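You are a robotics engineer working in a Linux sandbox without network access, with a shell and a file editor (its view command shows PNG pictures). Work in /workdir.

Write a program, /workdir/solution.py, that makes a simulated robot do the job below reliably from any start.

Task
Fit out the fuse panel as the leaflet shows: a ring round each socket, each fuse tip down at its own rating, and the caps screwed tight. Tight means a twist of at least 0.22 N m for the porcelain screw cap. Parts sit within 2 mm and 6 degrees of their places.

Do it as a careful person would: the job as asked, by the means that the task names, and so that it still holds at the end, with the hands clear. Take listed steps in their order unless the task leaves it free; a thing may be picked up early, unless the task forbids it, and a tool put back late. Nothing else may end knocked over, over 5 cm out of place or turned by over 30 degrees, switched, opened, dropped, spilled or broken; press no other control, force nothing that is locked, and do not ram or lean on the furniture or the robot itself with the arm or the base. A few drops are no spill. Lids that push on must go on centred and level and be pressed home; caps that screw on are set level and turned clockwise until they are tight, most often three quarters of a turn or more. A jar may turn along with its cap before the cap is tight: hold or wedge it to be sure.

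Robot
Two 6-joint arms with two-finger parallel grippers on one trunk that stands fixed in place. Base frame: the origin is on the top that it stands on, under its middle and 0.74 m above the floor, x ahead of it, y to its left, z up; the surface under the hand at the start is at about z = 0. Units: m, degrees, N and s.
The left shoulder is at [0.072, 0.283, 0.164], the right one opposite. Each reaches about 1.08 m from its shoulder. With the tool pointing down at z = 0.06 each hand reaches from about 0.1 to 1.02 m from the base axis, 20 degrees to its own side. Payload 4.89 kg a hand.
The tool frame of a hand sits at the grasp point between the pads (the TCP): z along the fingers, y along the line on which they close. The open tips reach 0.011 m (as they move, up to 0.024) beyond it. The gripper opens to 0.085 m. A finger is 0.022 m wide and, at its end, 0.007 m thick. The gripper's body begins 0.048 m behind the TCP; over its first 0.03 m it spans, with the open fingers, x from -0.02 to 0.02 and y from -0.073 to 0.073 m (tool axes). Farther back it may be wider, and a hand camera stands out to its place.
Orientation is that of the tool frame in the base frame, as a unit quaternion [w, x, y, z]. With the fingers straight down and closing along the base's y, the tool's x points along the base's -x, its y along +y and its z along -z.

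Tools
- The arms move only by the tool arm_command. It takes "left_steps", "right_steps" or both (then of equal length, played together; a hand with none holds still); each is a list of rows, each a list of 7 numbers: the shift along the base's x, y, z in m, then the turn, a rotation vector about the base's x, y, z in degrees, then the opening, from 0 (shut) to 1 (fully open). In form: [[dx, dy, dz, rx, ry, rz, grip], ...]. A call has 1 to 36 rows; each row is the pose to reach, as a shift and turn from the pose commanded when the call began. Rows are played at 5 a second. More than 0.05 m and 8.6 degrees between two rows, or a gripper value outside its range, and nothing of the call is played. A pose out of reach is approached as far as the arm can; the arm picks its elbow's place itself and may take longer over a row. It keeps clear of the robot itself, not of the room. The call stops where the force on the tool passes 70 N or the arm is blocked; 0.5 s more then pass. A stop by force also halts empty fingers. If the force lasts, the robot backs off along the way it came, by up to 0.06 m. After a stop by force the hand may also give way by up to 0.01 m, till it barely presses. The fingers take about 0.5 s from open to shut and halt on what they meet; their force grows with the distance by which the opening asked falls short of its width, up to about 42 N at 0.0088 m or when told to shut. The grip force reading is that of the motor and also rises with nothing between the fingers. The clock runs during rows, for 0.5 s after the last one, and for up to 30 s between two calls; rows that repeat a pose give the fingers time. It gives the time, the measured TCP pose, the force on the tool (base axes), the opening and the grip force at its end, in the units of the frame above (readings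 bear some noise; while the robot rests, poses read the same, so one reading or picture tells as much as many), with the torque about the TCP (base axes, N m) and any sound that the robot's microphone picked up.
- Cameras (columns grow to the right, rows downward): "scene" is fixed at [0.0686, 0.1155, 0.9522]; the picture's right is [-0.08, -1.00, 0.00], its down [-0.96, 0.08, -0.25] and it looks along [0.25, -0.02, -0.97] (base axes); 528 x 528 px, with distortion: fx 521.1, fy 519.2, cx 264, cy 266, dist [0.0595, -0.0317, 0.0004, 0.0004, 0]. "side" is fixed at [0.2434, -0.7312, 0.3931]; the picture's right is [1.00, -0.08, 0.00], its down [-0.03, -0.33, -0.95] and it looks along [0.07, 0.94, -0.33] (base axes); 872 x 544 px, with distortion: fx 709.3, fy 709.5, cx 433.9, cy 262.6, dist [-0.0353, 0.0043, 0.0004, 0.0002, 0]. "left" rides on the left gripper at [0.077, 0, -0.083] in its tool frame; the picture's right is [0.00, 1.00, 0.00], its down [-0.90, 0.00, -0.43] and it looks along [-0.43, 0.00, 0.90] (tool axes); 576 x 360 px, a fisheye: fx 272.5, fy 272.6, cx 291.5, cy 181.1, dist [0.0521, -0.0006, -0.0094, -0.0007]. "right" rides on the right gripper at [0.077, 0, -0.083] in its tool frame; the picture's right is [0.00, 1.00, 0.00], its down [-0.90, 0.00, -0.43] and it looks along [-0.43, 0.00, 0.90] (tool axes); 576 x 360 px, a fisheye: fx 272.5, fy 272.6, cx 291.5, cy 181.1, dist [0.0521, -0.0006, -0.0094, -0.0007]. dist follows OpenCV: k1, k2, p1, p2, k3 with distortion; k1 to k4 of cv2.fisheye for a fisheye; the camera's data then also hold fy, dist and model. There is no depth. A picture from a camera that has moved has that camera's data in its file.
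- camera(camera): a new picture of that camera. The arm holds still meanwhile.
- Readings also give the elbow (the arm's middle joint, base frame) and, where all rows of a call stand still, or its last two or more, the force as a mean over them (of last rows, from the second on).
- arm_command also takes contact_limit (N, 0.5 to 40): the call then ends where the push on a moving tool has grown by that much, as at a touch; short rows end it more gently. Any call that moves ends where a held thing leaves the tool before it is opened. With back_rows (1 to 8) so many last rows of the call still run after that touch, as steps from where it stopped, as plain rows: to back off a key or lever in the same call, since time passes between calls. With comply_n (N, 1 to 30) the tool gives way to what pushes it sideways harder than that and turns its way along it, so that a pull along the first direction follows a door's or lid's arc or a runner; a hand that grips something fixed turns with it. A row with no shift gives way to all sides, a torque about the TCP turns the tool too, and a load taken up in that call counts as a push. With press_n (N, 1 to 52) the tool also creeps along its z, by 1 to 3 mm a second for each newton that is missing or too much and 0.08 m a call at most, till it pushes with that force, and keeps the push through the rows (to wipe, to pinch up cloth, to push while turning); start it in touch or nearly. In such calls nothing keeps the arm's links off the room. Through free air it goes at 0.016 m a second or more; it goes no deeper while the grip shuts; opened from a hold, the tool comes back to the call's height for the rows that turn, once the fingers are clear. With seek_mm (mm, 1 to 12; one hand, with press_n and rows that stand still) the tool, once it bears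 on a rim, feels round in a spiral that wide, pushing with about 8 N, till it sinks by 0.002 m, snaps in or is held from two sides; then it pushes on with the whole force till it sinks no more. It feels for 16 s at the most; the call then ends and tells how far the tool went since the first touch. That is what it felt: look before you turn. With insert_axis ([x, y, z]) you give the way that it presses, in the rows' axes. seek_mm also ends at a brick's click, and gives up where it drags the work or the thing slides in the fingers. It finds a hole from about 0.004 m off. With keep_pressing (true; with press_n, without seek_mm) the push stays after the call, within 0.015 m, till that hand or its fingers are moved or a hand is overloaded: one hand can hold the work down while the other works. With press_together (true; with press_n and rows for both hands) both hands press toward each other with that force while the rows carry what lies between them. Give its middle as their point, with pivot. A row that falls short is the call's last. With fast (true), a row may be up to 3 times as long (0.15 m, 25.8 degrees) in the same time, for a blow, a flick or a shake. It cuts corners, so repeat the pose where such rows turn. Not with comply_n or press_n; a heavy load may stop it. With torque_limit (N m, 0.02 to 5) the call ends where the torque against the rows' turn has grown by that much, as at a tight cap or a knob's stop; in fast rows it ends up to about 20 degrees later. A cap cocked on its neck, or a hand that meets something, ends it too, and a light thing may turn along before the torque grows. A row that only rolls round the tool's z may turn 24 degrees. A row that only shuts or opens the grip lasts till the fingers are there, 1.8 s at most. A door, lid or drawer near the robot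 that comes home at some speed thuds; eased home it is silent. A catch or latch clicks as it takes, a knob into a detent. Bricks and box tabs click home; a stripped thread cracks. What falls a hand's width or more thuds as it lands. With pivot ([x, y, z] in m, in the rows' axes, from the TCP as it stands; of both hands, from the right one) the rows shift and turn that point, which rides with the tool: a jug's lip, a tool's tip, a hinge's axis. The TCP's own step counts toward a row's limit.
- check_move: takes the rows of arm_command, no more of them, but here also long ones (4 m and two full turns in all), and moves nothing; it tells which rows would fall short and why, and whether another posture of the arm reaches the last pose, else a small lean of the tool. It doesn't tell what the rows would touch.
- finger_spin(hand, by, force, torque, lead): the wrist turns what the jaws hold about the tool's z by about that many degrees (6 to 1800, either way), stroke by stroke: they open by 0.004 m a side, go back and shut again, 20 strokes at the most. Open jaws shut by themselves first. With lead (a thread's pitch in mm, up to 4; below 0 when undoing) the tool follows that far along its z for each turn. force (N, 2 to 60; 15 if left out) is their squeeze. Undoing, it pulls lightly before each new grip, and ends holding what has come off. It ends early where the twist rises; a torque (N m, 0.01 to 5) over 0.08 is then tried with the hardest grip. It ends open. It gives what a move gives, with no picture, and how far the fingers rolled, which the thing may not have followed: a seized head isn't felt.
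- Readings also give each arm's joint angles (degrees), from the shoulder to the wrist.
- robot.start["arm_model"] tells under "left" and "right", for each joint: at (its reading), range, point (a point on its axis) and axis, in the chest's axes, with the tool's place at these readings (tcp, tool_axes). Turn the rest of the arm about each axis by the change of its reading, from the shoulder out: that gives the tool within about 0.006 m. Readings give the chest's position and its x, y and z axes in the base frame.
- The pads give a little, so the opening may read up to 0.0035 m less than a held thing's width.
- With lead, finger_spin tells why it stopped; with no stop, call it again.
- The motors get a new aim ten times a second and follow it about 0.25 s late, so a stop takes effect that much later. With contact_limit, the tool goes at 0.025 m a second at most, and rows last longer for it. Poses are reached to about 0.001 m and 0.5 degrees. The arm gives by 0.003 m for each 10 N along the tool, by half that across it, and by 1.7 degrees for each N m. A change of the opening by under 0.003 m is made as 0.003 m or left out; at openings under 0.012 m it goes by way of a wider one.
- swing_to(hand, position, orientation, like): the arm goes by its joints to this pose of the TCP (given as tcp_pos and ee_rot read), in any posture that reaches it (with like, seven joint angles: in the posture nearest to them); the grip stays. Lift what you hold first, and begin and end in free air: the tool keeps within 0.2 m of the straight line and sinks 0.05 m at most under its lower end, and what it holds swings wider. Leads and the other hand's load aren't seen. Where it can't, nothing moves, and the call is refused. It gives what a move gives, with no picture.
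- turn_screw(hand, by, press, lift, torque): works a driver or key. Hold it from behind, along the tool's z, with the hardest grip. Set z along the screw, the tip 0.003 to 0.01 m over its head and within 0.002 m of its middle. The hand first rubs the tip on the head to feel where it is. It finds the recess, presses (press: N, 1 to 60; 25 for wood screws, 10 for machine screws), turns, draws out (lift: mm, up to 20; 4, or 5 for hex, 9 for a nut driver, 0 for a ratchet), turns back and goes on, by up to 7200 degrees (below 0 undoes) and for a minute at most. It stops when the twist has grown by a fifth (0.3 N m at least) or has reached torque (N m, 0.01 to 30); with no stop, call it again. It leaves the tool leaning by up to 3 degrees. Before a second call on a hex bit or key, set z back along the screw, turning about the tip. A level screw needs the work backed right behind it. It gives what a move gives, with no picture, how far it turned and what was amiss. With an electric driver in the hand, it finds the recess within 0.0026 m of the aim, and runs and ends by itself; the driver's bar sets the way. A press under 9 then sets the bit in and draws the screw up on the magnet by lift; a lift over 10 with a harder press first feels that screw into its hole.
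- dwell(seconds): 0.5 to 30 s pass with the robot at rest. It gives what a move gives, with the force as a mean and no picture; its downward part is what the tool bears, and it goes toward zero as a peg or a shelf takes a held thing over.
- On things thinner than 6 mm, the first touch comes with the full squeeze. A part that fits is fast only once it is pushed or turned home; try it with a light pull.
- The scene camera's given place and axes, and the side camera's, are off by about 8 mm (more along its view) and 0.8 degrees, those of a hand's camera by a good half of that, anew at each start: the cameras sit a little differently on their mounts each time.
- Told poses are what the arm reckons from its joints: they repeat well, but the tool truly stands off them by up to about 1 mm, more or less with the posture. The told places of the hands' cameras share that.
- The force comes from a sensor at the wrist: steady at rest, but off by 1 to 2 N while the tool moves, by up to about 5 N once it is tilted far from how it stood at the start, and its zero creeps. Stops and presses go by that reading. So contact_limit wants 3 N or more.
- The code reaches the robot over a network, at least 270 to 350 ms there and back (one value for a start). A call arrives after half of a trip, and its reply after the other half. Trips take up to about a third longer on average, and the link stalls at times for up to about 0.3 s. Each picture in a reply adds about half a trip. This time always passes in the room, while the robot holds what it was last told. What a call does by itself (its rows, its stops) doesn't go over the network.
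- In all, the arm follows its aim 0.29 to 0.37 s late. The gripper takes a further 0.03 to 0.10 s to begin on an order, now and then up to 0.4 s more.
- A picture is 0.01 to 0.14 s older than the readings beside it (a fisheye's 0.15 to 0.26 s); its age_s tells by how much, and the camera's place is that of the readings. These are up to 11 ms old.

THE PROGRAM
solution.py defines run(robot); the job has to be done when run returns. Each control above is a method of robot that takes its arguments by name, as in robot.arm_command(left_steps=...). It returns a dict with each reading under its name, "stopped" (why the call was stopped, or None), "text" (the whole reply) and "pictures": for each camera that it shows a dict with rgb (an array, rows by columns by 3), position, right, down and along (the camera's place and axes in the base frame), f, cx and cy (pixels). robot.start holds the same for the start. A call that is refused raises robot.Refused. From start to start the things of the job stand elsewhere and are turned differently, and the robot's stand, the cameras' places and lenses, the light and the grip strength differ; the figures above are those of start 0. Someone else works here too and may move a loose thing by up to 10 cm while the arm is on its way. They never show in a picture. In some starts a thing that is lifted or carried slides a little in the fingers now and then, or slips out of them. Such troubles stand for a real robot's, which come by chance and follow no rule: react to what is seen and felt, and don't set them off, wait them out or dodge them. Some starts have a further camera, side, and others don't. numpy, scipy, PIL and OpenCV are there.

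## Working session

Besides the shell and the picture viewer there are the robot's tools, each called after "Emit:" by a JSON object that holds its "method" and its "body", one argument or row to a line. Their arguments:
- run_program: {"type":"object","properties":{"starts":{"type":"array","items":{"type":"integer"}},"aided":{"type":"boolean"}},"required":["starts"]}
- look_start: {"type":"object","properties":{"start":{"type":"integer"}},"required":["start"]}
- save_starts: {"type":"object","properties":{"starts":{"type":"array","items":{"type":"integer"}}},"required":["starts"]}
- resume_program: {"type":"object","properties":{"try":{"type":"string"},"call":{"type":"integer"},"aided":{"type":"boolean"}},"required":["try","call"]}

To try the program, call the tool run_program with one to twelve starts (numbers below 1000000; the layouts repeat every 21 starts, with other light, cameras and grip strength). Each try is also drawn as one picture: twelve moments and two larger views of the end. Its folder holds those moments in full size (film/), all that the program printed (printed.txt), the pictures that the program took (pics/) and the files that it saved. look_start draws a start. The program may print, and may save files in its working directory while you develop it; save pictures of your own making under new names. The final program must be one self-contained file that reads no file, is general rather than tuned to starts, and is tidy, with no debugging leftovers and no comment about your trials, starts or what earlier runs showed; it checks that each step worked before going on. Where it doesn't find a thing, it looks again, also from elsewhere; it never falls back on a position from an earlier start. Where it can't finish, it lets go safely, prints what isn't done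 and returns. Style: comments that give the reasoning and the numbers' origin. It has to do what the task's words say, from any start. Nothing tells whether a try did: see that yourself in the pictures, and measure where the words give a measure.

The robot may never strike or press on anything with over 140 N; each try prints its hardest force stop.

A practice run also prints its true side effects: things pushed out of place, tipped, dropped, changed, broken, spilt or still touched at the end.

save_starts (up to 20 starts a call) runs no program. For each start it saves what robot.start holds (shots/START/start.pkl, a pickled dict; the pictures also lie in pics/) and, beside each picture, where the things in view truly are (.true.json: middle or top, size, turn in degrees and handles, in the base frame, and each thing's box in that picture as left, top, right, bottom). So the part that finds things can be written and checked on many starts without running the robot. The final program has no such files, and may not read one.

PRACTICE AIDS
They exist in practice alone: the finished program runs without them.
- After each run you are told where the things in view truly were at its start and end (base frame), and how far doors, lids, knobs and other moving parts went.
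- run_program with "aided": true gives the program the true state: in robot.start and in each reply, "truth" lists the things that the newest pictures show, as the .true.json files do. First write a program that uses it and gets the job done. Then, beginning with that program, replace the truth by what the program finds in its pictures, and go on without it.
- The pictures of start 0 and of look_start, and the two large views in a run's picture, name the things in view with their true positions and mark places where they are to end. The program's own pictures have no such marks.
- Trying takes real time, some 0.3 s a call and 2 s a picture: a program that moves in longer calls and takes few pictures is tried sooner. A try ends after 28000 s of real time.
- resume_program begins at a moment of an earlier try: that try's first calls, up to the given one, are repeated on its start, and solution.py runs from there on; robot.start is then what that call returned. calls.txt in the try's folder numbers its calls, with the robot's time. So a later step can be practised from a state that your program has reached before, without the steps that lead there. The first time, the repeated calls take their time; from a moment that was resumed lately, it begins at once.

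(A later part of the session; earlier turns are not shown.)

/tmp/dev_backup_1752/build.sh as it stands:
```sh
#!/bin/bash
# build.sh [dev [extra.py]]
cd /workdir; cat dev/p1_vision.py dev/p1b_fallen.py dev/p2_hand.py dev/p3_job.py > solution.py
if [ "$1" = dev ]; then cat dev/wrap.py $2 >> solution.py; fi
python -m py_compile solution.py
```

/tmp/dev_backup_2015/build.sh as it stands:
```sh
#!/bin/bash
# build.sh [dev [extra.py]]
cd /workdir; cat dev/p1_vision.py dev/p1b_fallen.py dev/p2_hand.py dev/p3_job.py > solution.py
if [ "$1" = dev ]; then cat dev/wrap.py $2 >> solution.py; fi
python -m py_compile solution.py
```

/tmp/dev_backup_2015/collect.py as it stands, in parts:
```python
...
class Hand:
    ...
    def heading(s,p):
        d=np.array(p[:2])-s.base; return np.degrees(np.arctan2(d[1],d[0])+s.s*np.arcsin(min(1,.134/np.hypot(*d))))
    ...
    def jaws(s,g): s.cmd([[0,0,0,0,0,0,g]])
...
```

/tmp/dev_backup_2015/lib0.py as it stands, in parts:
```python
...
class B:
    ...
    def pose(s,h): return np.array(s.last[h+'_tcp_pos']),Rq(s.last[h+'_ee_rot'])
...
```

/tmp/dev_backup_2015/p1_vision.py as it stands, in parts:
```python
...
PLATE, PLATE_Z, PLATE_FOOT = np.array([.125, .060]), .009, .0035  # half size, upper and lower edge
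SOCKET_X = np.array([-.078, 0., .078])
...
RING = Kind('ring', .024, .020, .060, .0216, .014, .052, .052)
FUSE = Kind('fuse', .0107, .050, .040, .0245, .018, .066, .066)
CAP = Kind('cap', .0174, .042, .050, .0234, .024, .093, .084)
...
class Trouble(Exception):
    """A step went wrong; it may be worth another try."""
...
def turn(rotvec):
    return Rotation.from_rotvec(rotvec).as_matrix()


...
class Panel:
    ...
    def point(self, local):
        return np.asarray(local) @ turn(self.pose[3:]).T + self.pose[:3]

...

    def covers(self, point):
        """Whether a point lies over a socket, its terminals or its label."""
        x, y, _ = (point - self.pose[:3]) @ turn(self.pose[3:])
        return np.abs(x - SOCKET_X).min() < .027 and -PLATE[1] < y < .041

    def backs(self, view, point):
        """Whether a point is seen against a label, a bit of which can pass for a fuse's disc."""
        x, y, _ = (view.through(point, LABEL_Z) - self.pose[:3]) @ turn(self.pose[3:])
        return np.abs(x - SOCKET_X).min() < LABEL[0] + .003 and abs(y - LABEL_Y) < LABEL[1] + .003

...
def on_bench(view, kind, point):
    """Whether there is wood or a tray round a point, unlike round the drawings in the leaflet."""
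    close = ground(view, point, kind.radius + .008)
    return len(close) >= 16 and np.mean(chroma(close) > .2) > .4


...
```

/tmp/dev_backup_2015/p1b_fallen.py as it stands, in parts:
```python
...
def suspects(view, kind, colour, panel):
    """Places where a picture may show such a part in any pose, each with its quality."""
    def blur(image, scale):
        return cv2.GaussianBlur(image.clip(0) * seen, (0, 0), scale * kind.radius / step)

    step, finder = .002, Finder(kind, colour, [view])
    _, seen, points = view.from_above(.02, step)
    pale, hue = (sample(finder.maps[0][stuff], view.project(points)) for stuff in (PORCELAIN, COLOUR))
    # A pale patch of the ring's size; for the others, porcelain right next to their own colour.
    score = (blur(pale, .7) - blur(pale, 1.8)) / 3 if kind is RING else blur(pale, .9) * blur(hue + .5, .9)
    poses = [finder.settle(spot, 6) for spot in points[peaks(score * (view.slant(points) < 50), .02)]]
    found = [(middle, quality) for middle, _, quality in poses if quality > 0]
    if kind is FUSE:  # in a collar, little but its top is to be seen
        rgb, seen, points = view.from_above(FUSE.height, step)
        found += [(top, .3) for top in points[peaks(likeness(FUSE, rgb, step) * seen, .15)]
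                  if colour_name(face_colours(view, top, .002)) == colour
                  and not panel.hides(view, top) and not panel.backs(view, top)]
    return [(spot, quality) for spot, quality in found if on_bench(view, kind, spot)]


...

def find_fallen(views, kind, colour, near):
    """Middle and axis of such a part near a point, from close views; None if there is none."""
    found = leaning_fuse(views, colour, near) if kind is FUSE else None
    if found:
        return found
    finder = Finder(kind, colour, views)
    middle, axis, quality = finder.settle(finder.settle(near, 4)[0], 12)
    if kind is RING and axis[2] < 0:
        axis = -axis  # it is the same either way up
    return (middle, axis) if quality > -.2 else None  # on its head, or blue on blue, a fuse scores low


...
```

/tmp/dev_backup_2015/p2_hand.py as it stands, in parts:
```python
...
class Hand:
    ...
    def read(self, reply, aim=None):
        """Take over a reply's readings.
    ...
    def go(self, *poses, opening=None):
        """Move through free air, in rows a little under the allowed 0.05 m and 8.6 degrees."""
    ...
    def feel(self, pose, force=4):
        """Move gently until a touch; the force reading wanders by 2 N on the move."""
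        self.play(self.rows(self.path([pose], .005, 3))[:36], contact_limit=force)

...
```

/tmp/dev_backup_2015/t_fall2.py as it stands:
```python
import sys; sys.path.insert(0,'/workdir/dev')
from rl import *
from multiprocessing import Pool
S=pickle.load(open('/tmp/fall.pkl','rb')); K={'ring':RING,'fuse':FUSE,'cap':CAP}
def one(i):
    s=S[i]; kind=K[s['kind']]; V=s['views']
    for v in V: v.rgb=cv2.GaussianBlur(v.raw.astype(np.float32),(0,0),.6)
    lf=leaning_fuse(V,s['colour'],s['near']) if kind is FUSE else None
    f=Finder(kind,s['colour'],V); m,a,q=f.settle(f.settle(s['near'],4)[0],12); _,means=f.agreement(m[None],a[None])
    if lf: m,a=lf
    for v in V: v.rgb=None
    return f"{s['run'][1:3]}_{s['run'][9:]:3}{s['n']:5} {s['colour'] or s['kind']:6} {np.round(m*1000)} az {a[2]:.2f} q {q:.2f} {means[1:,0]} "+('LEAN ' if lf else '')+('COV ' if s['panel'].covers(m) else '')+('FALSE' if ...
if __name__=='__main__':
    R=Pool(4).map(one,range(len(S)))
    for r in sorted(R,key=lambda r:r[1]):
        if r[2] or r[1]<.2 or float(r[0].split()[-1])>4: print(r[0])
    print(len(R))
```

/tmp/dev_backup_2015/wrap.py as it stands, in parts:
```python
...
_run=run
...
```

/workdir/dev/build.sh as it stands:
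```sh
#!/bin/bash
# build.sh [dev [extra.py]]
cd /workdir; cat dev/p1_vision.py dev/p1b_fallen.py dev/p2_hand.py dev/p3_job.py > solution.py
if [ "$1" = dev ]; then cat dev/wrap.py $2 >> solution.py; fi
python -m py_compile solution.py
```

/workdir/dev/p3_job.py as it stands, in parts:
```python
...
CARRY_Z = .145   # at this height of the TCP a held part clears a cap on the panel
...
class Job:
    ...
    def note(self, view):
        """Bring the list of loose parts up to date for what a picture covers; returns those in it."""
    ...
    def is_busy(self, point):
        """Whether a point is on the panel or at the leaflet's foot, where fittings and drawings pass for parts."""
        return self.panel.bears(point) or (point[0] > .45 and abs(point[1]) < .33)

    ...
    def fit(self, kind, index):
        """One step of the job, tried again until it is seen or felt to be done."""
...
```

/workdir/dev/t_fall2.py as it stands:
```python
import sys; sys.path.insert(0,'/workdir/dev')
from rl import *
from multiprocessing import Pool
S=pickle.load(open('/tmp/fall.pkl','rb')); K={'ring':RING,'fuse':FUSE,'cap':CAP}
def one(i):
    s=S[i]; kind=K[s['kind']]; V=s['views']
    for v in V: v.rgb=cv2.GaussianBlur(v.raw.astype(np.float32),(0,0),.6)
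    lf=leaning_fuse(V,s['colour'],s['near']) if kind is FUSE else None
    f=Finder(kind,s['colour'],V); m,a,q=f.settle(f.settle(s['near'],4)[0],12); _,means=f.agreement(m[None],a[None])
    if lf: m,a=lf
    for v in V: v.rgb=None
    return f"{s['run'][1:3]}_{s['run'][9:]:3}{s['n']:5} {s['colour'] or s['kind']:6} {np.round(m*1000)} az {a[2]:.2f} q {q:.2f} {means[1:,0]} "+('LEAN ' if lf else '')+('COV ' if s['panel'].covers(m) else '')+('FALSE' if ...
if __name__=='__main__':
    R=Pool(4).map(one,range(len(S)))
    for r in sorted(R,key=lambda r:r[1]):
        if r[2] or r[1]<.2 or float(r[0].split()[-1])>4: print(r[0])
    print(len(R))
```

```bash
cd /workdir && timeout 550 sh -c 'python dev/mkfall.py && python dev/t_fall2.py' 2>&1 | cut -c1-150 | tail -70
```

```text
130
23_14   265 red    [250. 142.  26.] az -0.97 q -0.48 [-0.1  -0.49 -0.34 -0.18] FALSE
21_7    299 yellow [261. 100.  26.] az -0.92 q -0.47 [ 0.02 -0.45  0.23 -0.24] FALSE
22_7    261 yellow [258. 103.  25.] az -0.89 q -0.46 [ 0.   -0.45  0.21 -0.22] FALSE
23_13   164 yellow [342.  22.  35.] az 1.00 q -0.43 [ 0.37 -0.36  0.37 -0.33] LEAN err 1
23_14   506 yellow [ 338. -173.   26.] az -0.92 q -0.43 [-0.17 -0.45 -0.29 -0.15] FALSE
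22_10  1701 cap    [ 521. -204.   24.] az 0.94 q -0.28 [ 0.57 -0.22  0.   -0.31] FALSE
22_4    528 yellow [282. 189.  29.] az -1.00 q -0.14 [ 0.78 -0.    0.37 -0.47] err 1
22_4    331 yellow [282. 188.  30.] az -1.00 q -0.13 [ 0.79 -0.02  0.33 -0.41] err 1
22_10   578 cap    [364.   3.  24.] az -0.98 q -0.10 [-0.02 -0.17  0.   -0.07] FALSE
22_10   559 cap    [364.   3.  24.] az -0.98 q -0.09 [-0.02 -0.16  0.   -0.07] FALSE
21_5    687 blue   [ 281. -239.   22.] az -0.65 q -0.07 [ 0.62  0.03  0.23 -0.4 ] FALSE
22_10   587 cap    [276.  47.  24.] az -0.44 q -0.07 [-0.11  0.15  0.   -0.11] COV FALSE
21_5    236 blue   [ 290. -241.   25.] az -0.85 q -0.06 [ 0.63  0.02  0.18 -0.36] FALSE
22_10   236 blue   [382. 233.  17.] az 0.07 q -0.06 [ 0.89 -0.01  0.21 -0.3 ] err 2
22_10   607 cap    [276.  47.  22.] az -0.31 q -0.05 [-0.11  0.2   0.   -0.09] COV FALSE
21_5    270 blue   [ 288. -243.   23.] az -0.71 q -0.04 [ 0.59  0.04  0.19 -0.37] FALSE
22_5    206 blue   [389. 234.  17.] az 0.08 q 0.03 [ 0.84  0.04  0.06 -0.23] err 2
22_10  1645 cap    [ 487. -214.   22.] az 1.00 q 0.05 [ 0.56  0.13  0.   -0.35] FALSE
22_10  1659 cap    [ 496. -215.   22.] az 0.99 q 0.06 [ 0.54  0.13  0.   -0.34] FALSE
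22_10  1673 cap    [ 511. -217.   22.] az 1.00 q 0.06 [ 0.54  0.13  0.   -0.34] FALSE
22_10  1627 cap    [ 471. -213.   23.] az 0.99 q 0.06 [ 0.53  0.12  0.   -0.33] FALSE
22_10  1687 cap    [ 520. -217.   23.] az 0.99 q 0.06 [ 0.51  0.13  0.   -0.32] FALSE
21_4    629 cap    [592. 413.  22.] az -0.99 q 0.07 [-0.02  0.2   0.   -0.02] err 2
22_10   983 cap    [247.  59.  25.] az -0.60 q 0.09 [ 0.12  0.18  0.   -0.27] COV FALSE
21_5    629 blue   [ 293. -258.   23.] az -0.47 q 0.09 [ 0.58  0.2   0.22 -0.43] FALSE
21_5    344 blue   [ 303. -260.   23.] az -0.44 q 0.09 [ 0.6   0.2   0.25 -0.43] FALSE
21_5    391 blue   [ 297. -259.   23.] az -0.50 q 0.10 [ 0.5   0.19  0.16 -0.39] FALSE
22_10   791 cap    [237.  73.  26.] az -0.81 q 0.10 [ 0.45  0.08  0.   -0.17] COV FALSE
21_5    255 blue   [ 302. -252.   25.] az -0.11 q 0.10 [ 0.52  0.2   0.23 -0.4 ] FALSE
21_4    699 cap    [511. 456.  22.] az -1.00 q 0.10 [ 0.01  0.19  0.   -0.01] err 2
22_10   810 cap    [239.  73.  26.] az -0.77 q 0.11 [ 0.42  0.09  0.   -0.16] COV FALSE
23_15   213 blue   [ 311. -113.   19.] az -0.42 q 0.12 [ 0.15  0.33  0.23 -0.25] COV FALSE
21_4    655 cap    [511. 462.  22.] az -1.00 q 0.13 [ 0.03  0.21  0.   -0.02] err 2
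22_4    359 yellow [215.  55.  16.] az -0.24 q 0.13 [ 0.13  0.18  0.21 -0.2 ] COV FALSE
21_6    186 blue   [379. 195.  33.] az 0.93 q 0.13 [ 0.49  0.1  -0.02 -0.15] LEAN err 1
21_4    677 cap    [516. 463.  23.] az -0.99 q 0.13 [ 0.04  0.23  0.   -0.02] err 3
21_9    337 yellow [ 510. -441.   25.] az 1.00 q 0.13 [ 0.13  0.65 -0.16 -0.19] LEAN err 1
22_4    340 yellow [216.  55.  15.] az -0.21 q 0.14 [ 0.14  0.14  0.22 -0.2 ] COV FALSE
22_5    105 red    [310. 191.  35.] az 0.87 q 0.14 [ 0.61  0.16 -0.14 -0.22] LEAN err 1
21_5    115 red    [309. 192.  34.] az 0.87 q 0.16 [ 0.72  0.23  0.08 -0.34] LEAN err 1
21_3    144 blue   [390. 197.  42.] az 0.71 q 0.16 [ 0.85  0.17  0.23 -0.23] err 1
23_12   249 yellow [ 510. -440.   25.] az 1.00 q 0.18 [ 0.19  0.67 -0.12 -0.22] LEAN err 0
23_14   573 yellow [ 223. -126.   12.] az -0.08 q 0.18 [ 0.25  0.2   0.03 -0.24] COV FALSE
21_5    826 blue   [ 383. -239.   26.] az -0.13 q 0.25 [ 0.34  0.45  0.21 -0.37] FALSE
21_5    793 blue   [ 378. -244.   32.] az 0.10 q 0.28 [ 0.36  0.49  0.25 -0.37] FALSE
21_5    855 blue   [ 386. -251.   26.] az -0.33 q 0.29 [ 0.38  0.58  0.26 -0.38] FALSE
21_5    811 blue   [ 384. -233.   22.] az -0.55 q 0.31 [ 0.4   0.55  0.21 -0.38] FALSE
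21_5    885 blue   [ 384. -257.   23.] az -0.72 q 0.40 [ 0.55  0.49  0.22 -0.38] FALSE
21_9    166 blue   [394. 172.  29.] az -0.59 q 0.64 [ 0.75  0.71  0.11 -0.35] err 8
130
```

```bash
cd /workdir && python - <<'E'
p='dev/p1_vision.py'; s=open(p).read()
old=s[s.index("    def covers(self, point):"):s.index("    def backs(self")]
new='''    def bears(self, point):
        """Whether a point lies over the plate."""
        return (np.abs((point - self.pose[:3]) @ turn(self.pose[3:]))[:2] < PLATE + .005).all()

    def covers(self, point):
        """Whether a point lies over a socket's block."""
        x, y, _ = (point - self.pose[:3]) @ turn(self.pose[3:])
        return max(np.abs(x - SOCKET_X).min(), abs(y)) < .027

'''
s=s.replace(old,new); open(p,'w').write(s)
p='dev/p1b_fallen.py'; s=open(p).read()
s=s.replace("for spot, quality in found if on_bench(view, kind, spot)]","for spot, quality in found if on_bench(view, kind, spot) or panel.bears(spot)]")
s=s.replace('''def find_fallen(views, kind, colour, near):
    """Middle and axis of such a part near a point, from close views; None if there is none."""
''','''def find_fallen(views, kind, colour, near, busy):
    """Middle and axis of such a part near a point, from close views; None if there is none.

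    On its head, or blue on blue, a true part may score as low as -0.15. But in a busy place,
    labels, brass fittings and drawings score up to 0.2.
    """
''')
s=s.replace("    return (middle, axis) if quality > -.2 else None  # on its head, or blue on blue, a fuse scores low\n","    return (middle, axis) if quality > (.22 if busy else -.2) else None\n")
open(p,'w').write(s)
p='dev/p3_job.py'; s=open(p).read()
s=s.replace('"""Whether a point is on the panel or at the leaflet\'s foot, where fittings and drawings pass for parts."""','"""Whether a point is on the panel or at the leaflet\'s foot, where much looks like a part."""')
open(p,'w').write(s)
E
dev/build.sh dev dev/x_mid.py && awk 'length>118' dev/p1_vision.py dev/p1b_fallen.py dev/p2_hand.py dev/p3_job.py
```

```text
(no output)
```

Emit:
{"method": "run_program", "body": {
  "starts": [8,12],
  "aided": true
}}

```text
start 8: the program ran to its end; ended at 562 s after 418 calls; force stops 0; side effects: fb fuse0 on the floor; picture: runs/024_start8/film.png
truly, at the start (base frame, m): fuse panel middle [0.209, -0.006, 0.027], turned 23.0 degrees; porcelain ring middle [0.253, 0.345, 0.01], turned -179.0 degrees; ten amp fuse middle [0.311, 0.194, 0.029], turned -90.0 degrees; porcelain ring middle [0.311, 0.266, 0.014], turned -90.0 degrees; twenty amp fuse middle [0.381, 0.194, 0.029], turned -90.0 degrees; porcelain ring middle [0.381, 0.266, 0.014], turned -90.0 degrees; twenty-five amp fuse middle [0.241, 0.194, 0.029], turned -90.0 degrees; porcelain screw cap middle [0.236, -0.208, 0.025], turned 87.0 degrees; porcelain screw cap middle [0.306, -0.212, 0.025], turned 87.0 degrees; porcelain screw cap middle [0.376, -0.216, 0.025], turned 87.0 degrees; box of crimp lugs middle [0.738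, -0.015, 0.2], turned -91.0 degrees; fuse panel leaflet middle [0.554, -0.108, 0.133], turned -88.0 degrees; box of crimp lugs middle [0.738, -0.016, 0.16], turned -90.0 degrees; box of terminals middle [0.748, -0.169, 0.215], turned -90.0 degrees; box of terminals middle [0.748, -0.167, 0.165], turned -91.0 degrees; box of wood screws middle [0.733, 0.126, 0.17], turned -91.0 degrees
truly, at the end (base frame, m): fuse panel middle [0.209, -0.006, 0.027], turned 23.0 degrees; porcelain ring middle [0.137, -0.037, 0.042], turned -176.0 degrees; ten amp fuse middle [-0.695, 0.229, -0.729], turned -81.0 degrees; porcelain ring middle [0.209, -0.006, 0.042], turned -97.0 degrees; twenty amp fuse middle [0.381, 0.194, 0.029], turned -90.0 degrees; porcelain ring middle [0.281, 0.024, 0.042], turned -79.0 degrees; twenty-five amp fuse middle [0.241, 0.194, 0.029], turned -90.0 degrees; porcelain screw cap middle [0.236, -0.208, 0.025], turned 87.0 degrees; porcelain screw cap middle [0.306, -0.212, 0.025], turned 87.0 degrees; porcelain screw cap middle [0.376, -0.216, 0.025], turned 87.0 degrees; box of wall plugs middle [0.743, -0.483, 0.26], turned -90.0 degrees; box of wall plugs middle [0.743, -0.486, 0.18], turned -91.0 degrees; box of terminals middle [0.748, -0.631, 0.165], turned -91.0 degrees; fuse panel leaflet middle [0.554, -0.108, 0.133], turned -88.0 degrees; fuse cap tray middle [0.306, -0.212, 0.006], turned -93.0 degrees; box of terminals middle [0.748, -0.169, 0.215], turned -90.0 degrees
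Socket 3: test drop ring at 0.64.
Socket 1: test drop fuse at 0.90.
Socket 1: no 10 A fuse was found that can be taken.
Socket 1: no 10 A fuse was found that can be taken.
Socket 1: no 10 A fuse was found that can be taken.
Socket 1: no 10 A fuse was found that can be taken.
Socket 1: no 10 A fuse was found that can be taken.
Socket 1: no 10 A fuse was found that can be taken.
Giving up: the 10 A fuse could not be fitted.
Not done: fuse in socket 1, fuse in socket 2, fuse in socket 3, cap in socket 1, cap in socket 2, cap in socket 3

start 12: the program ran to its end; ended at 857 s after 355 calls; force stops 0; side effects: none; picture: runs/024_start12/film.png
truly, at the start (base frame, m): fuse panel middle [0.265, 0.003, 0.027], turned 3.0 degrees; porcelain ring middle [0.148, 0.246, 0.01], turned 136.0 degrees; ten amp fuse middle [0.311, 0.194, 0.029], turned -90.0 degrees; porcelain ring middle [0.311, 0.266, 0.014], turned -90.0 degrees; twenty amp fuse middle [0.381, 0.194, 0.029], turned -90.0 degrees; porcelain ring middle [0.381, 0.266, 0.014], turned -90.0 degrees; twenty-five amp fuse middle [0.241, 0.194, 0.029], turned -90.0 degrees; porcelain screw cap middle [0.24, -0.187, 0.025], turned 92.0 degrees; porcelain screw cap middle [0.31, -0.184, 0.025], turned 92.0 degrees; porcelain screw cap middle [0.38, -0.181, 0.025], turned 92.0 degrees; box of crimp lugs middle [0.738, -0.015, 0.2], turned -91.0 degrees; fuse panel leaflet middle [0.569, 0.026, 0.133], turned -90.0 degrees; box of terminals middle [0.748, -0.169, 0.215], turned -90.0 degrees; box of terminals middle [0.748, 0.265, 0.165], turned -89.0 degrees; box of crimp lugs middle [0.832, -0.014, 0.2], turned -91.0 degrees; box of wood screws middle [0.733, 0.126, 0.17], turned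 -91.0 degrees
truly, at the end (base frame, m): fuse panel middle [0.264, 0.005, 0.027], turned 3.0 degrees; porcelain ring middle [0.186, 0.001, 0.042], turned 17.0 degrees; ten amp fuse middle [0.186, 0.001, 0.041], turned -87.0 degrees; porcelain ring middle [0.265, 0.004, 0.042], turned -117.0 degrees; twenty amp fuse middle [0.264, 0.005, 0.041], turned -86.0 degrees; porcelain ring middle [0.343, 0.008, 0.042], turned -117.0 degrees; twenty-five amp fuse middle [0.342, 0.008, 0.041], turned -82.0 degrees; porcelain screw cap middle [0.186, 0.001, 0.063], turned -106.0 degrees; porcelain screw cap middle [0.264, 0.005, 0.063], turned 157.0 degrees; porcelain screw cap middle [0.342, 0.008, 0.063], turned 122.0 degrees; fuse panel leaflet middle [0.569, 0.026, 0.133], turned -90.0 degrees; fuse cap tray middle [0.31, -0.184, 0.006], turned -88.0 degrees; fuse tray middle [0.311, 0.23, 0.014], turned -90.0 degrees; box of crimp lugs middle [0.738, -0.015, 0.2], turned -91.0 degrees; box of wood screws middle [0.733, 0.126, 0.17], turned -91.0 degrees; box of terminals middle [0.748, -0.169, 0.215], turned -90.0 degrees
Socket 3: test drop fuse at 0.31.
The 25 A fuse has fallen over and is stood up again.
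Socket 2: test drop cap at 1.00.
The cap is not home in socket 2.
Socket 3: test drop cap at 0.60.
All three sockets have their ring, their fuse and a tight cap.
```

```bash
cd /workdir && cat > dev/x_plate.py <<'E'

def experiment(robot):
    "The whole job, but one fuse and one cap are laid on the plate or at the leaflet's foot on purpose."
    rng=np.random.default_rng(int(robot.start['pictures']['left']['rgb'].sum())%100000)
    plan={RING:-1,FUSE:rng.integers(3),CAP:rng.integers(3)}
    bring=Job.bring; fit=Job.fit; st={}
    def fit2(self,kind,index): st['drop']=plan[kind]==index; return fit(self,kind,index)
    def bring2(self,kind,index,grasp):
        if not st.pop('drop',0): return bring(self,kind,index,grasp)
        h=self.hand
        if kind is FUSE or rng.random()<.5:
            side=rng.choice([-1,1]); p=self.panel.point([rng.choice([-.039,.039,0]),side*.052,0]); z=.009
            yaws=[self.panel.yaw+k*180 for k in range(-2,3)]; yaw=min(yaws,key=lambda y:abs(y-h.heading(p))); pitch=25
        else: p=np.array([.425,rng.uniform(-.1,0),0]); z=0; yaw=0; pitch=30
        h.go([*p[:2],CARRY_Z,yaw,pitch]); h.feel([*p[:2],z+kind.height+.03,yaw,pitch]); h.jaws(h.gap+.012); robot.dwell(seconds=1); h.jaws(0)
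        note('DROP',kind.name,index,p); raise Trouble('test drop %s at %s'%(kind.name,np.round(p[:2],3)))
    Job.bring=bring2; Job.fit=fit2
    try: _run(robot)
    finally: Job.bring=bring; Job.fit=fit
E
dev/build.sh dev dev/x_plate.py
```

```text
(no output)
```

Emit:
{"method": "run_program", "body": {
  "starts": [1,4,8,12,16],
  "aided": true
}}

```text
start 1: the program ran to its end; ended at 935 s after 444 calls; force stops 0; side effects: none; picture: runs/025_start1/film.png
truly, at the start (base frame, m): fuse panel middle [0.267, 0.0, 0.027], turned 32.0 degrees; porcelain ring middle [0.145, 0.273, 0.01], turned 24.0 degrees; ten amp fuse middle [0.311, 0.194, 0.029], turned -90.0 degrees; porcelain ring middle [0.311, 0.266, 0.014], turned -90.0 degrees; twenty amp fuse middle [0.381, 0.194, 0.029], turned -90.0 degrees; porcelain ring middle [0.381, 0.266, 0.014], turned -90.0 degrees; twenty-five amp fuse middle [0.241, 0.194, 0.029], turned -90.0 degrees; porcelain screw cap middle [0.237, -0.215, 0.025], turned 88.0 degrees; porcelain screw cap middle [0.307, -0.218, 0.025], turned 88.0 degrees; porcelain screw cap middle [0.377, -0.221, 0.025], turned 88.0 degrees; box of crimp lugs middle [0.738, 0.417, 0.16], turned -91.0 degrees; box of wood screws middle [0.733, 0.544, 0.23], turned -91.0 degrees; box of terminals middle [0.748, 0.265, 0.165], turned -89.0 degrees; box of wood screws middle [0.733, 0.545, 0.17], turned -90.0 degrees; box of crimp lugs middle [0.832, 0.416, 0.2], turned -89.0 degrees; box of crimp lugs middle [0.832, 0.414, 0.16], turned -89.0 degrees
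truly, at the end (base frame, m): fuse panel middle [0.266, 0.002, 0.027], turned 32.0 degrees; porcelain ring middle [0.2, -0.039, 0.042], turned -65.0 degrees; ten amp fuse middle [0.199, -0.039, 0.041], turned -162.0 degrees; porcelain ring middle [0.266, 0.002, 0.042], turned -88.0 degrees; twenty amp fuse middle [0.266, 0.002, 0.041], turned -72.0 degrees; porcelain ring middle [0.332, 0.043, 0.042], turned -88.0 degrees; twenty-five amp fuse middle [0.332, 0.043, 0.041], turned -72.0 degrees; porcelain screw cap middle [0.199, -0.039, 0.063], turned 90.0 degrees; porcelain screw cap middle [0.332, 0.043, 0.063], turned -153.0 degrees; porcelain screw cap middle [0.266, 0.002, 0.063], turned 105.0 degrees; fuse panel leaflet middle [0.558, 0.003, 0.133], turned -88.0 degrees; fuse tray middle [0.311, 0.23, 0.014], turned -90.0 degrees; fuse cap tray middle [0.307, -0.218, 0.006], turned -92.0 degrees; box of crimp lugs middle [0.738, -0.015, 0.2], turned -91.0 degrees; box of wood screws middle [0.733, 0.126, 0.17], turned -91.0 degrees; box of crimp lugs middle [0.738, -0.016, 0.16], turned -90.0 degrees
Socket 1: test drop fuse at [ 0.295 -0.044].
The 10 A fuse has fallen over and is stood up again.
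Socket 2: test drop cap at [ 0.425 -0.02 ].
The cap has fallen over and is stood up again.
All three sockets have their ring, their fuse and a tight cap.

start 4: the program ran to its end; ended at 890 s after 423 calls; force stops 0; side effects: none; picture: runs/025_start4/film.png
truly, at the start (base frame, m): fuse panel middle [0.283, 0.025, 0.027], turned -161.0 degrees; porcelain ring middle [0.241, 0.266, 0.014], turned -90.0 degrees; ten amp fuse middle [0.311, 0.194, 0.029], turned -90.0 degrees; porcelain ring middle [0.311, 0.266, 0.014], turned -90.0 degrees; twenty amp fuse middle [0.381, 0.194, 0.029], turned -90.0 degrees; porcelain ring middle [0.381, 0.266, 0.014], turned -90.0 degrees; twenty-five amp fuse middle [0.241, 0.194, 0.029], turned -90.0 degrees; porcelain screw cap middle [0.24, -0.241, 0.025], turned 101.0 degrees; porcelain screw cap middle [0.308, -0.227, 0.025], turned 101.0 degrees; porcelain screw cap middle [0.377, -0.214, 0.025], turned 101.0 degrees; box of wood screws middle [0.733, 0.544, 0.23], turned -91.0 degrees; box of crimp lugs middle [0.738, 0.417, 0.16], turned -91.0 degrees; box of terminals middle [0.748, -0.169, 0.215], turned -90.0 degrees; box of wood screws middle [0.733, 0.545, 0.17], turned -90.0 degrees; box of terminals middle [0.748, -0.167, 0.165], turned -91.0 degrees; fuse panel leaflet middle [0.562, 0.008, 0.133], turned -92.0 degrees
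truly, at the end (base frame, m): fuse panel middle [0.282, 0.026, 0.027], turned -161.0 degrees; porcelain ring middle [0.357, 0.051, 0.042], turned -100.0 degrees; ten amp fuse middle [0.356, 0.052, 0.041], turned -85.0 degrees; porcelain ring middle [0.283, 0.026, 0.042], turned -100.0 degrees; twenty amp fuse middle [0.282, 0.026, 0.041], turned -85.0 degrees; porcelain ring middle [0.209, 0.0, 0.042], turned -100.0 degrees; twenty-five amp fuse middle [0.209, 0.0, 0.041], turned -160.0 degrees; porcelain screw cap middle [0.209, 0.0, 0.063], turned 107.0 degrees; porcelain screw cap middle [0.356, 0.052, 0.063], turned 86.0 degrees; porcelain screw cap middle [0.282, 0.026, 0.063], turned 129.0 degrees; fuse tray middle [0.311, 0.23, 0.014], turned -90.0 degrees; fuse cap tray middle [0.308, -0.227, 0.006], turned -79.0 degrees; fuse panel leaflet middle [0.562, 0.008, 0.133], turned -92.0 degrees
Socket 3: test drop fuse at [0.303 0.087].
The 25 A fuse has fallen over and is stood up again.
Socket 1: test drop cap at [0.23  0.061].
The cap has fallen over and is stood up again.
All three sockets have their ring, their fuse and a tight cap.

start 8: the program ran to its end; ended at 908 s after 424 calls; force stops 0; side effects: none; picture: runs/025_start8/film.png
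truly, at the start (base frame, m): fuse panel middle [0.209, -0.006, 0.027], turned 23.0 degrees; porcelain ring middle [0.253, 0.345, 0.01], turned -179.0 degrees; ten amp fuse middle [0.311, 0.194, 0.029], turned -90.0 degrees; porcelain ring middle [0.311, 0.266, 0.014], turned -90.0 degrees; twenty amp fuse middle [0.381, 0.194, 0.029], turned -90.0 degrees; porcelain ring middle [0.381, 0.266, 0.014], turned -90.0 degrees; twenty-five amp fuse middle [0.241, 0.194, 0.029], turned -90.0 degrees; porcelain screw cap middle [0.236, -0.208, 0.025], turned 87.0 degrees; porcelain screw cap middle [0.306, -0.212, 0.025], turned 87.0 degrees; porcelain screw cap middle [0.376, -0.216, 0.025], turned 87.0 degrees; box of crimp lugs middle [0.738, -0.015, 0.2], turned -91.0 degrees; fuse panel leaflet middle [0.554, -0.108, 0.133], turned -88.0 degrees; box of crimp lugs middle [0.738, -0.016, 0.16], turned -90.0 degrees; box of terminals middle [0.748, -0.169, 0.215], turned -90.0 degrees; box of terminals middle [0.748, -0.167, 0.165], turned -91.0 degrees; box of wood screws middle [0.733, 0.126, 0.17], turned -91.0 degrees
truly, at the end (base frame, m): fuse panel middle [0.208, -0.005, 0.027], turned 23.0 degrees; porcelain ring middle [0.136, -0.035, 0.042], turned -176.0 degrees; ten amp fuse middle [0.136, -0.035, 0.041], turned -82.0 degrees; porcelain ring middle [0.208, -0.004, 0.042], turned -97.0 degrees; twenty amp fuse middle [0.208, -0.005, 0.041], turned -82.0 degrees; porcelain ring middle [0.281, 0.026, 0.042], turned -97.0 degrees; twenty-five amp fuse middle [0.28, 0.026, 0.041], turned -152.0 degrees; porcelain screw cap middle [0.136, -0.035, 0.063], turned 110.0 degrees; porcelain screw cap middle [0.208, -0.005, 0.063], turned 112.0 degrees; porcelain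 screw cap middle [0.28, 0.025, 0.063], turned 43.0 degrees; fuse tray middle [0.311, 0.23, 0.014], turned -90.0 degrees; fuse panel leaflet middle [0.554, -0.108, 0.133], turned -88.0 degrees; fuse cap tray middle [0.306, -0.212, 0.006], turned -93.0 degrees
Socket 3: test drop fuse at [0.225 0.056].
The 25 A fuse has fallen over and is stood up again.
Socket 3: test drop cap at [ 0.191 -0.069].
The cap has fallen over and is stood up again.
All three sockets have their ring, their fuse and a tight cap.

start 12: the program ran to its end; ended at 1233 s after 590 calls; force stops 0; side effects: none; picture: runs/025_start12/film.png
truly, at the start (base frame, m): fuse panel middle [0.265, 0.003, 0.027], turned 3.0 degrees; porcelain ring middle [0.148, 0.246, 0.01], turned 136.0 degrees; ten amp fuse middle [0.311, 0.194, 0.029], turned -90.0 degrees; porcelain ring middle [0.311, 0.266, 0.014], turned -90.0 degrees; twenty amp fuse middle [0.381, 0.194, 0.029], turned -90.0 degrees; porcelain ring middle [0.381, 0.266, 0.014], turned -90.0 degrees; twenty-five amp fuse middle [0.241, 0.194, 0.029], turned -90.0 degrees; porcelain screw cap middle [0.24, -0.187, 0.025], turned 92.0 degrees; porcelain screw cap middle [0.31, -0.184, 0.025], turned 92.0 degrees; porcelain screw cap middle [0.38, -0.181, 0.025], turned 92.0 degrees; box of crimp lugs middle [0.738, -0.015, 0.2], turned -91.0 degrees; fuse panel leaflet middle [0.569, 0.026, 0.133], turned -90.0 degrees; box of terminals middle [0.748, -0.169, 0.215], turned -90.0 degrees; box of terminals middle [0.748, 0.265, 0.165], turned -89.0 degrees; box of crimp lugs middle [0.832, -0.014, 0.2], turned -91.0 degrees; box of wood screws middle [0.733, 0.126, 0.17], turned -91.0 degrees
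truly, at the end (base frame, m): fuse panel middle [0.264, 0.006, 0.027], turned 3.0 degrees; porcelain ring middle [0.185, 0.002, 0.042], turned 18.0 degrees; ten amp fuse middle [0.186, 0.002, 0.041], turned -88.0 degrees; porcelain ring middle [0.264, 0.005, 0.042], turned -117.0 degrees; twenty amp fuse middle [0.263, 0.006, 0.041], turned -88.0 degrees; porcelain ring middle [0.342, 0.009, 0.042], turned -112.0 degrees; twenty-five amp fuse middle [0.342, 0.009, 0.041], turned -131.0 degrees; porcelain screw cap middle [0.186, 0.002, 0.063], turned 60.0 degrees; porcelain screw cap middle [0.341, 0.01, 0.063], turned 155.0 degrees; porcelain screw cap middle [0.264, 0.006, 0.063], turned 82.0 degrees; fuse panel leaflet middle [0.569, 0.026, 0.133], turned -90.0 degrees; fuse cap tray middle [0.31, -0.184, 0.006], turned -88.0 degrees; fuse tray middle [0.311, 0.23, 0.014], turned -90.0 degrees; box of crimp lugs middle [0.738, -0.015, 0.2], turned -91.0 degrees; box of wood screws middle [0.733, 0.126, 0.17], turned -91.0 degrees; box of terminals middle [0.748, -0.169, 0.215], turned -90.0 degrees
Socket 3: test drop fuse at [0.301 0.057].
The 25 A fuse has fallen over and is stood up again.
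Socket 2: test drop cap at [0.301 0.057].
The cap has fallen over and is stood up again.
Socket 3: the left arm was stopped: stopped in row 5 (left hand): the held thing left the tool; the commanded pose is now the measured one.
The cap has fallen over and is stood up again.
Socket 3: the left arm was stopped: stopped in row 5 (left hand): the held thing left the tool; the commanded pose is now the measured one.
The cap has fallen over and is stood up again.
All three sockets have their ring, their fuse and a tight cap.

start 16: the program ran to its end; ended at 981 s after 457 calls; force stops 0; side effects: none; picture: runs/025_start16/film.png
truly, at the start (base frame, m): fuse panel middle [0.28, 0.042, 0.027], turned -168.0 degrees; porcelain ring middle [0.226, 0.33, 0.01], turned 92.0 degrees; ten amp fuse middle [0.311, 0.194, 0.029], turned -90.0 degrees; porcelain ring middle [0.311, 0.266, 0.014], turned -90.0 degrees; twenty amp fuse middle [0.381, 0.194, 0.029], turned -90.0 degrees; porcelain ring middle [0.381, 0.266, 0.014], turned -90.0 degrees; twenty-five amp fuse middle [0.241, 0.194, 0.029], turned -90.0 degrees; porcelain screw cap middle [0.226, -0.174, 0.025], turned 91.0 degrees; porcelain screw cap middle [0.296, -0.172, 0.025], turned 91.0 degrees; porcelain screw cap middle [0.366, -0.17, 0.025], turned 91.0 degrees; box of crimp lugs middle [0.738, 0.417, 0.16], turned -91.0 degrees; box of wood screws middle [0.733, 0.544, 0.23], turned -91.0 degrees; box of wood screws middle [0.733, 0.545, 0.17], turned -90.0 degrees; box of terminals middle [0.748, 0.265, 0.165], turned -89.0 degrees; box of crimp lugs middle [0.832, 0.416, 0.2], turned -89.0 degrees; box of terminals middle [0.748, -0.169, 0.215], turned -90.0 degrees
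truly, at the end (base frame, m): fuse panel middle [0.279, 0.044, 0.027], turned -168.0 degrees; porcelain ring middle [0.356, 0.06, 0.042], turned -56.0 degrees; ten amp fuse middle [0.356, 0.06, 0.041], turned -94.0 degrees; porcelain ring middle [0.28, 0.043, 0.042], turned -108.0 degrees; twenty amp fuse middle [0.279, 0.044, 0.041], turned -94.0 degrees; porcelain ring middle [0.204, 0.027, 0.042], turned -84.0 degrees; twenty-five amp fuse middle [0.203, 0.027, 0.041], turned -152.0 degrees; porcelain screw cap middle [0.203, 0.027, 0.063], turned -114.0 degrees; porcelain screw cap middle [0.356, 0.06, 0.063], turned -79.0 degrees; porcelain screw cap middle [0.279, 0.044, 0.063], turned 81.0 degrees; fuse cap tray middle [0.296, -0.172, 0.006], turned -89.0 degrees; fuse tray middle [0.311, 0.23, 0.014], turned -90.0 degrees; fuse panel leaflet middle [0.563, -0.046, 0.133], turned -92.0 degrees
Socket 3: the right arm was stopped: stopped in row 8 (right hand): the held thing left the tool; the commanded pose is now the measured one.
The ring has fallen over and is stood up again.
Socket 3: test drop fuse at [ 0.331 -0.001].
The 25 A fuse has fallen over and is stood up again.
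Socket 1: test drop cap at [ 0.33 -0.  ].
The cap has fallen over and is stood up again.
All three sockets have their ring, their fuse and a tight cap.
```

```bash
cd /workdir && dev/build.sh dev
```

```text
(no output)
```

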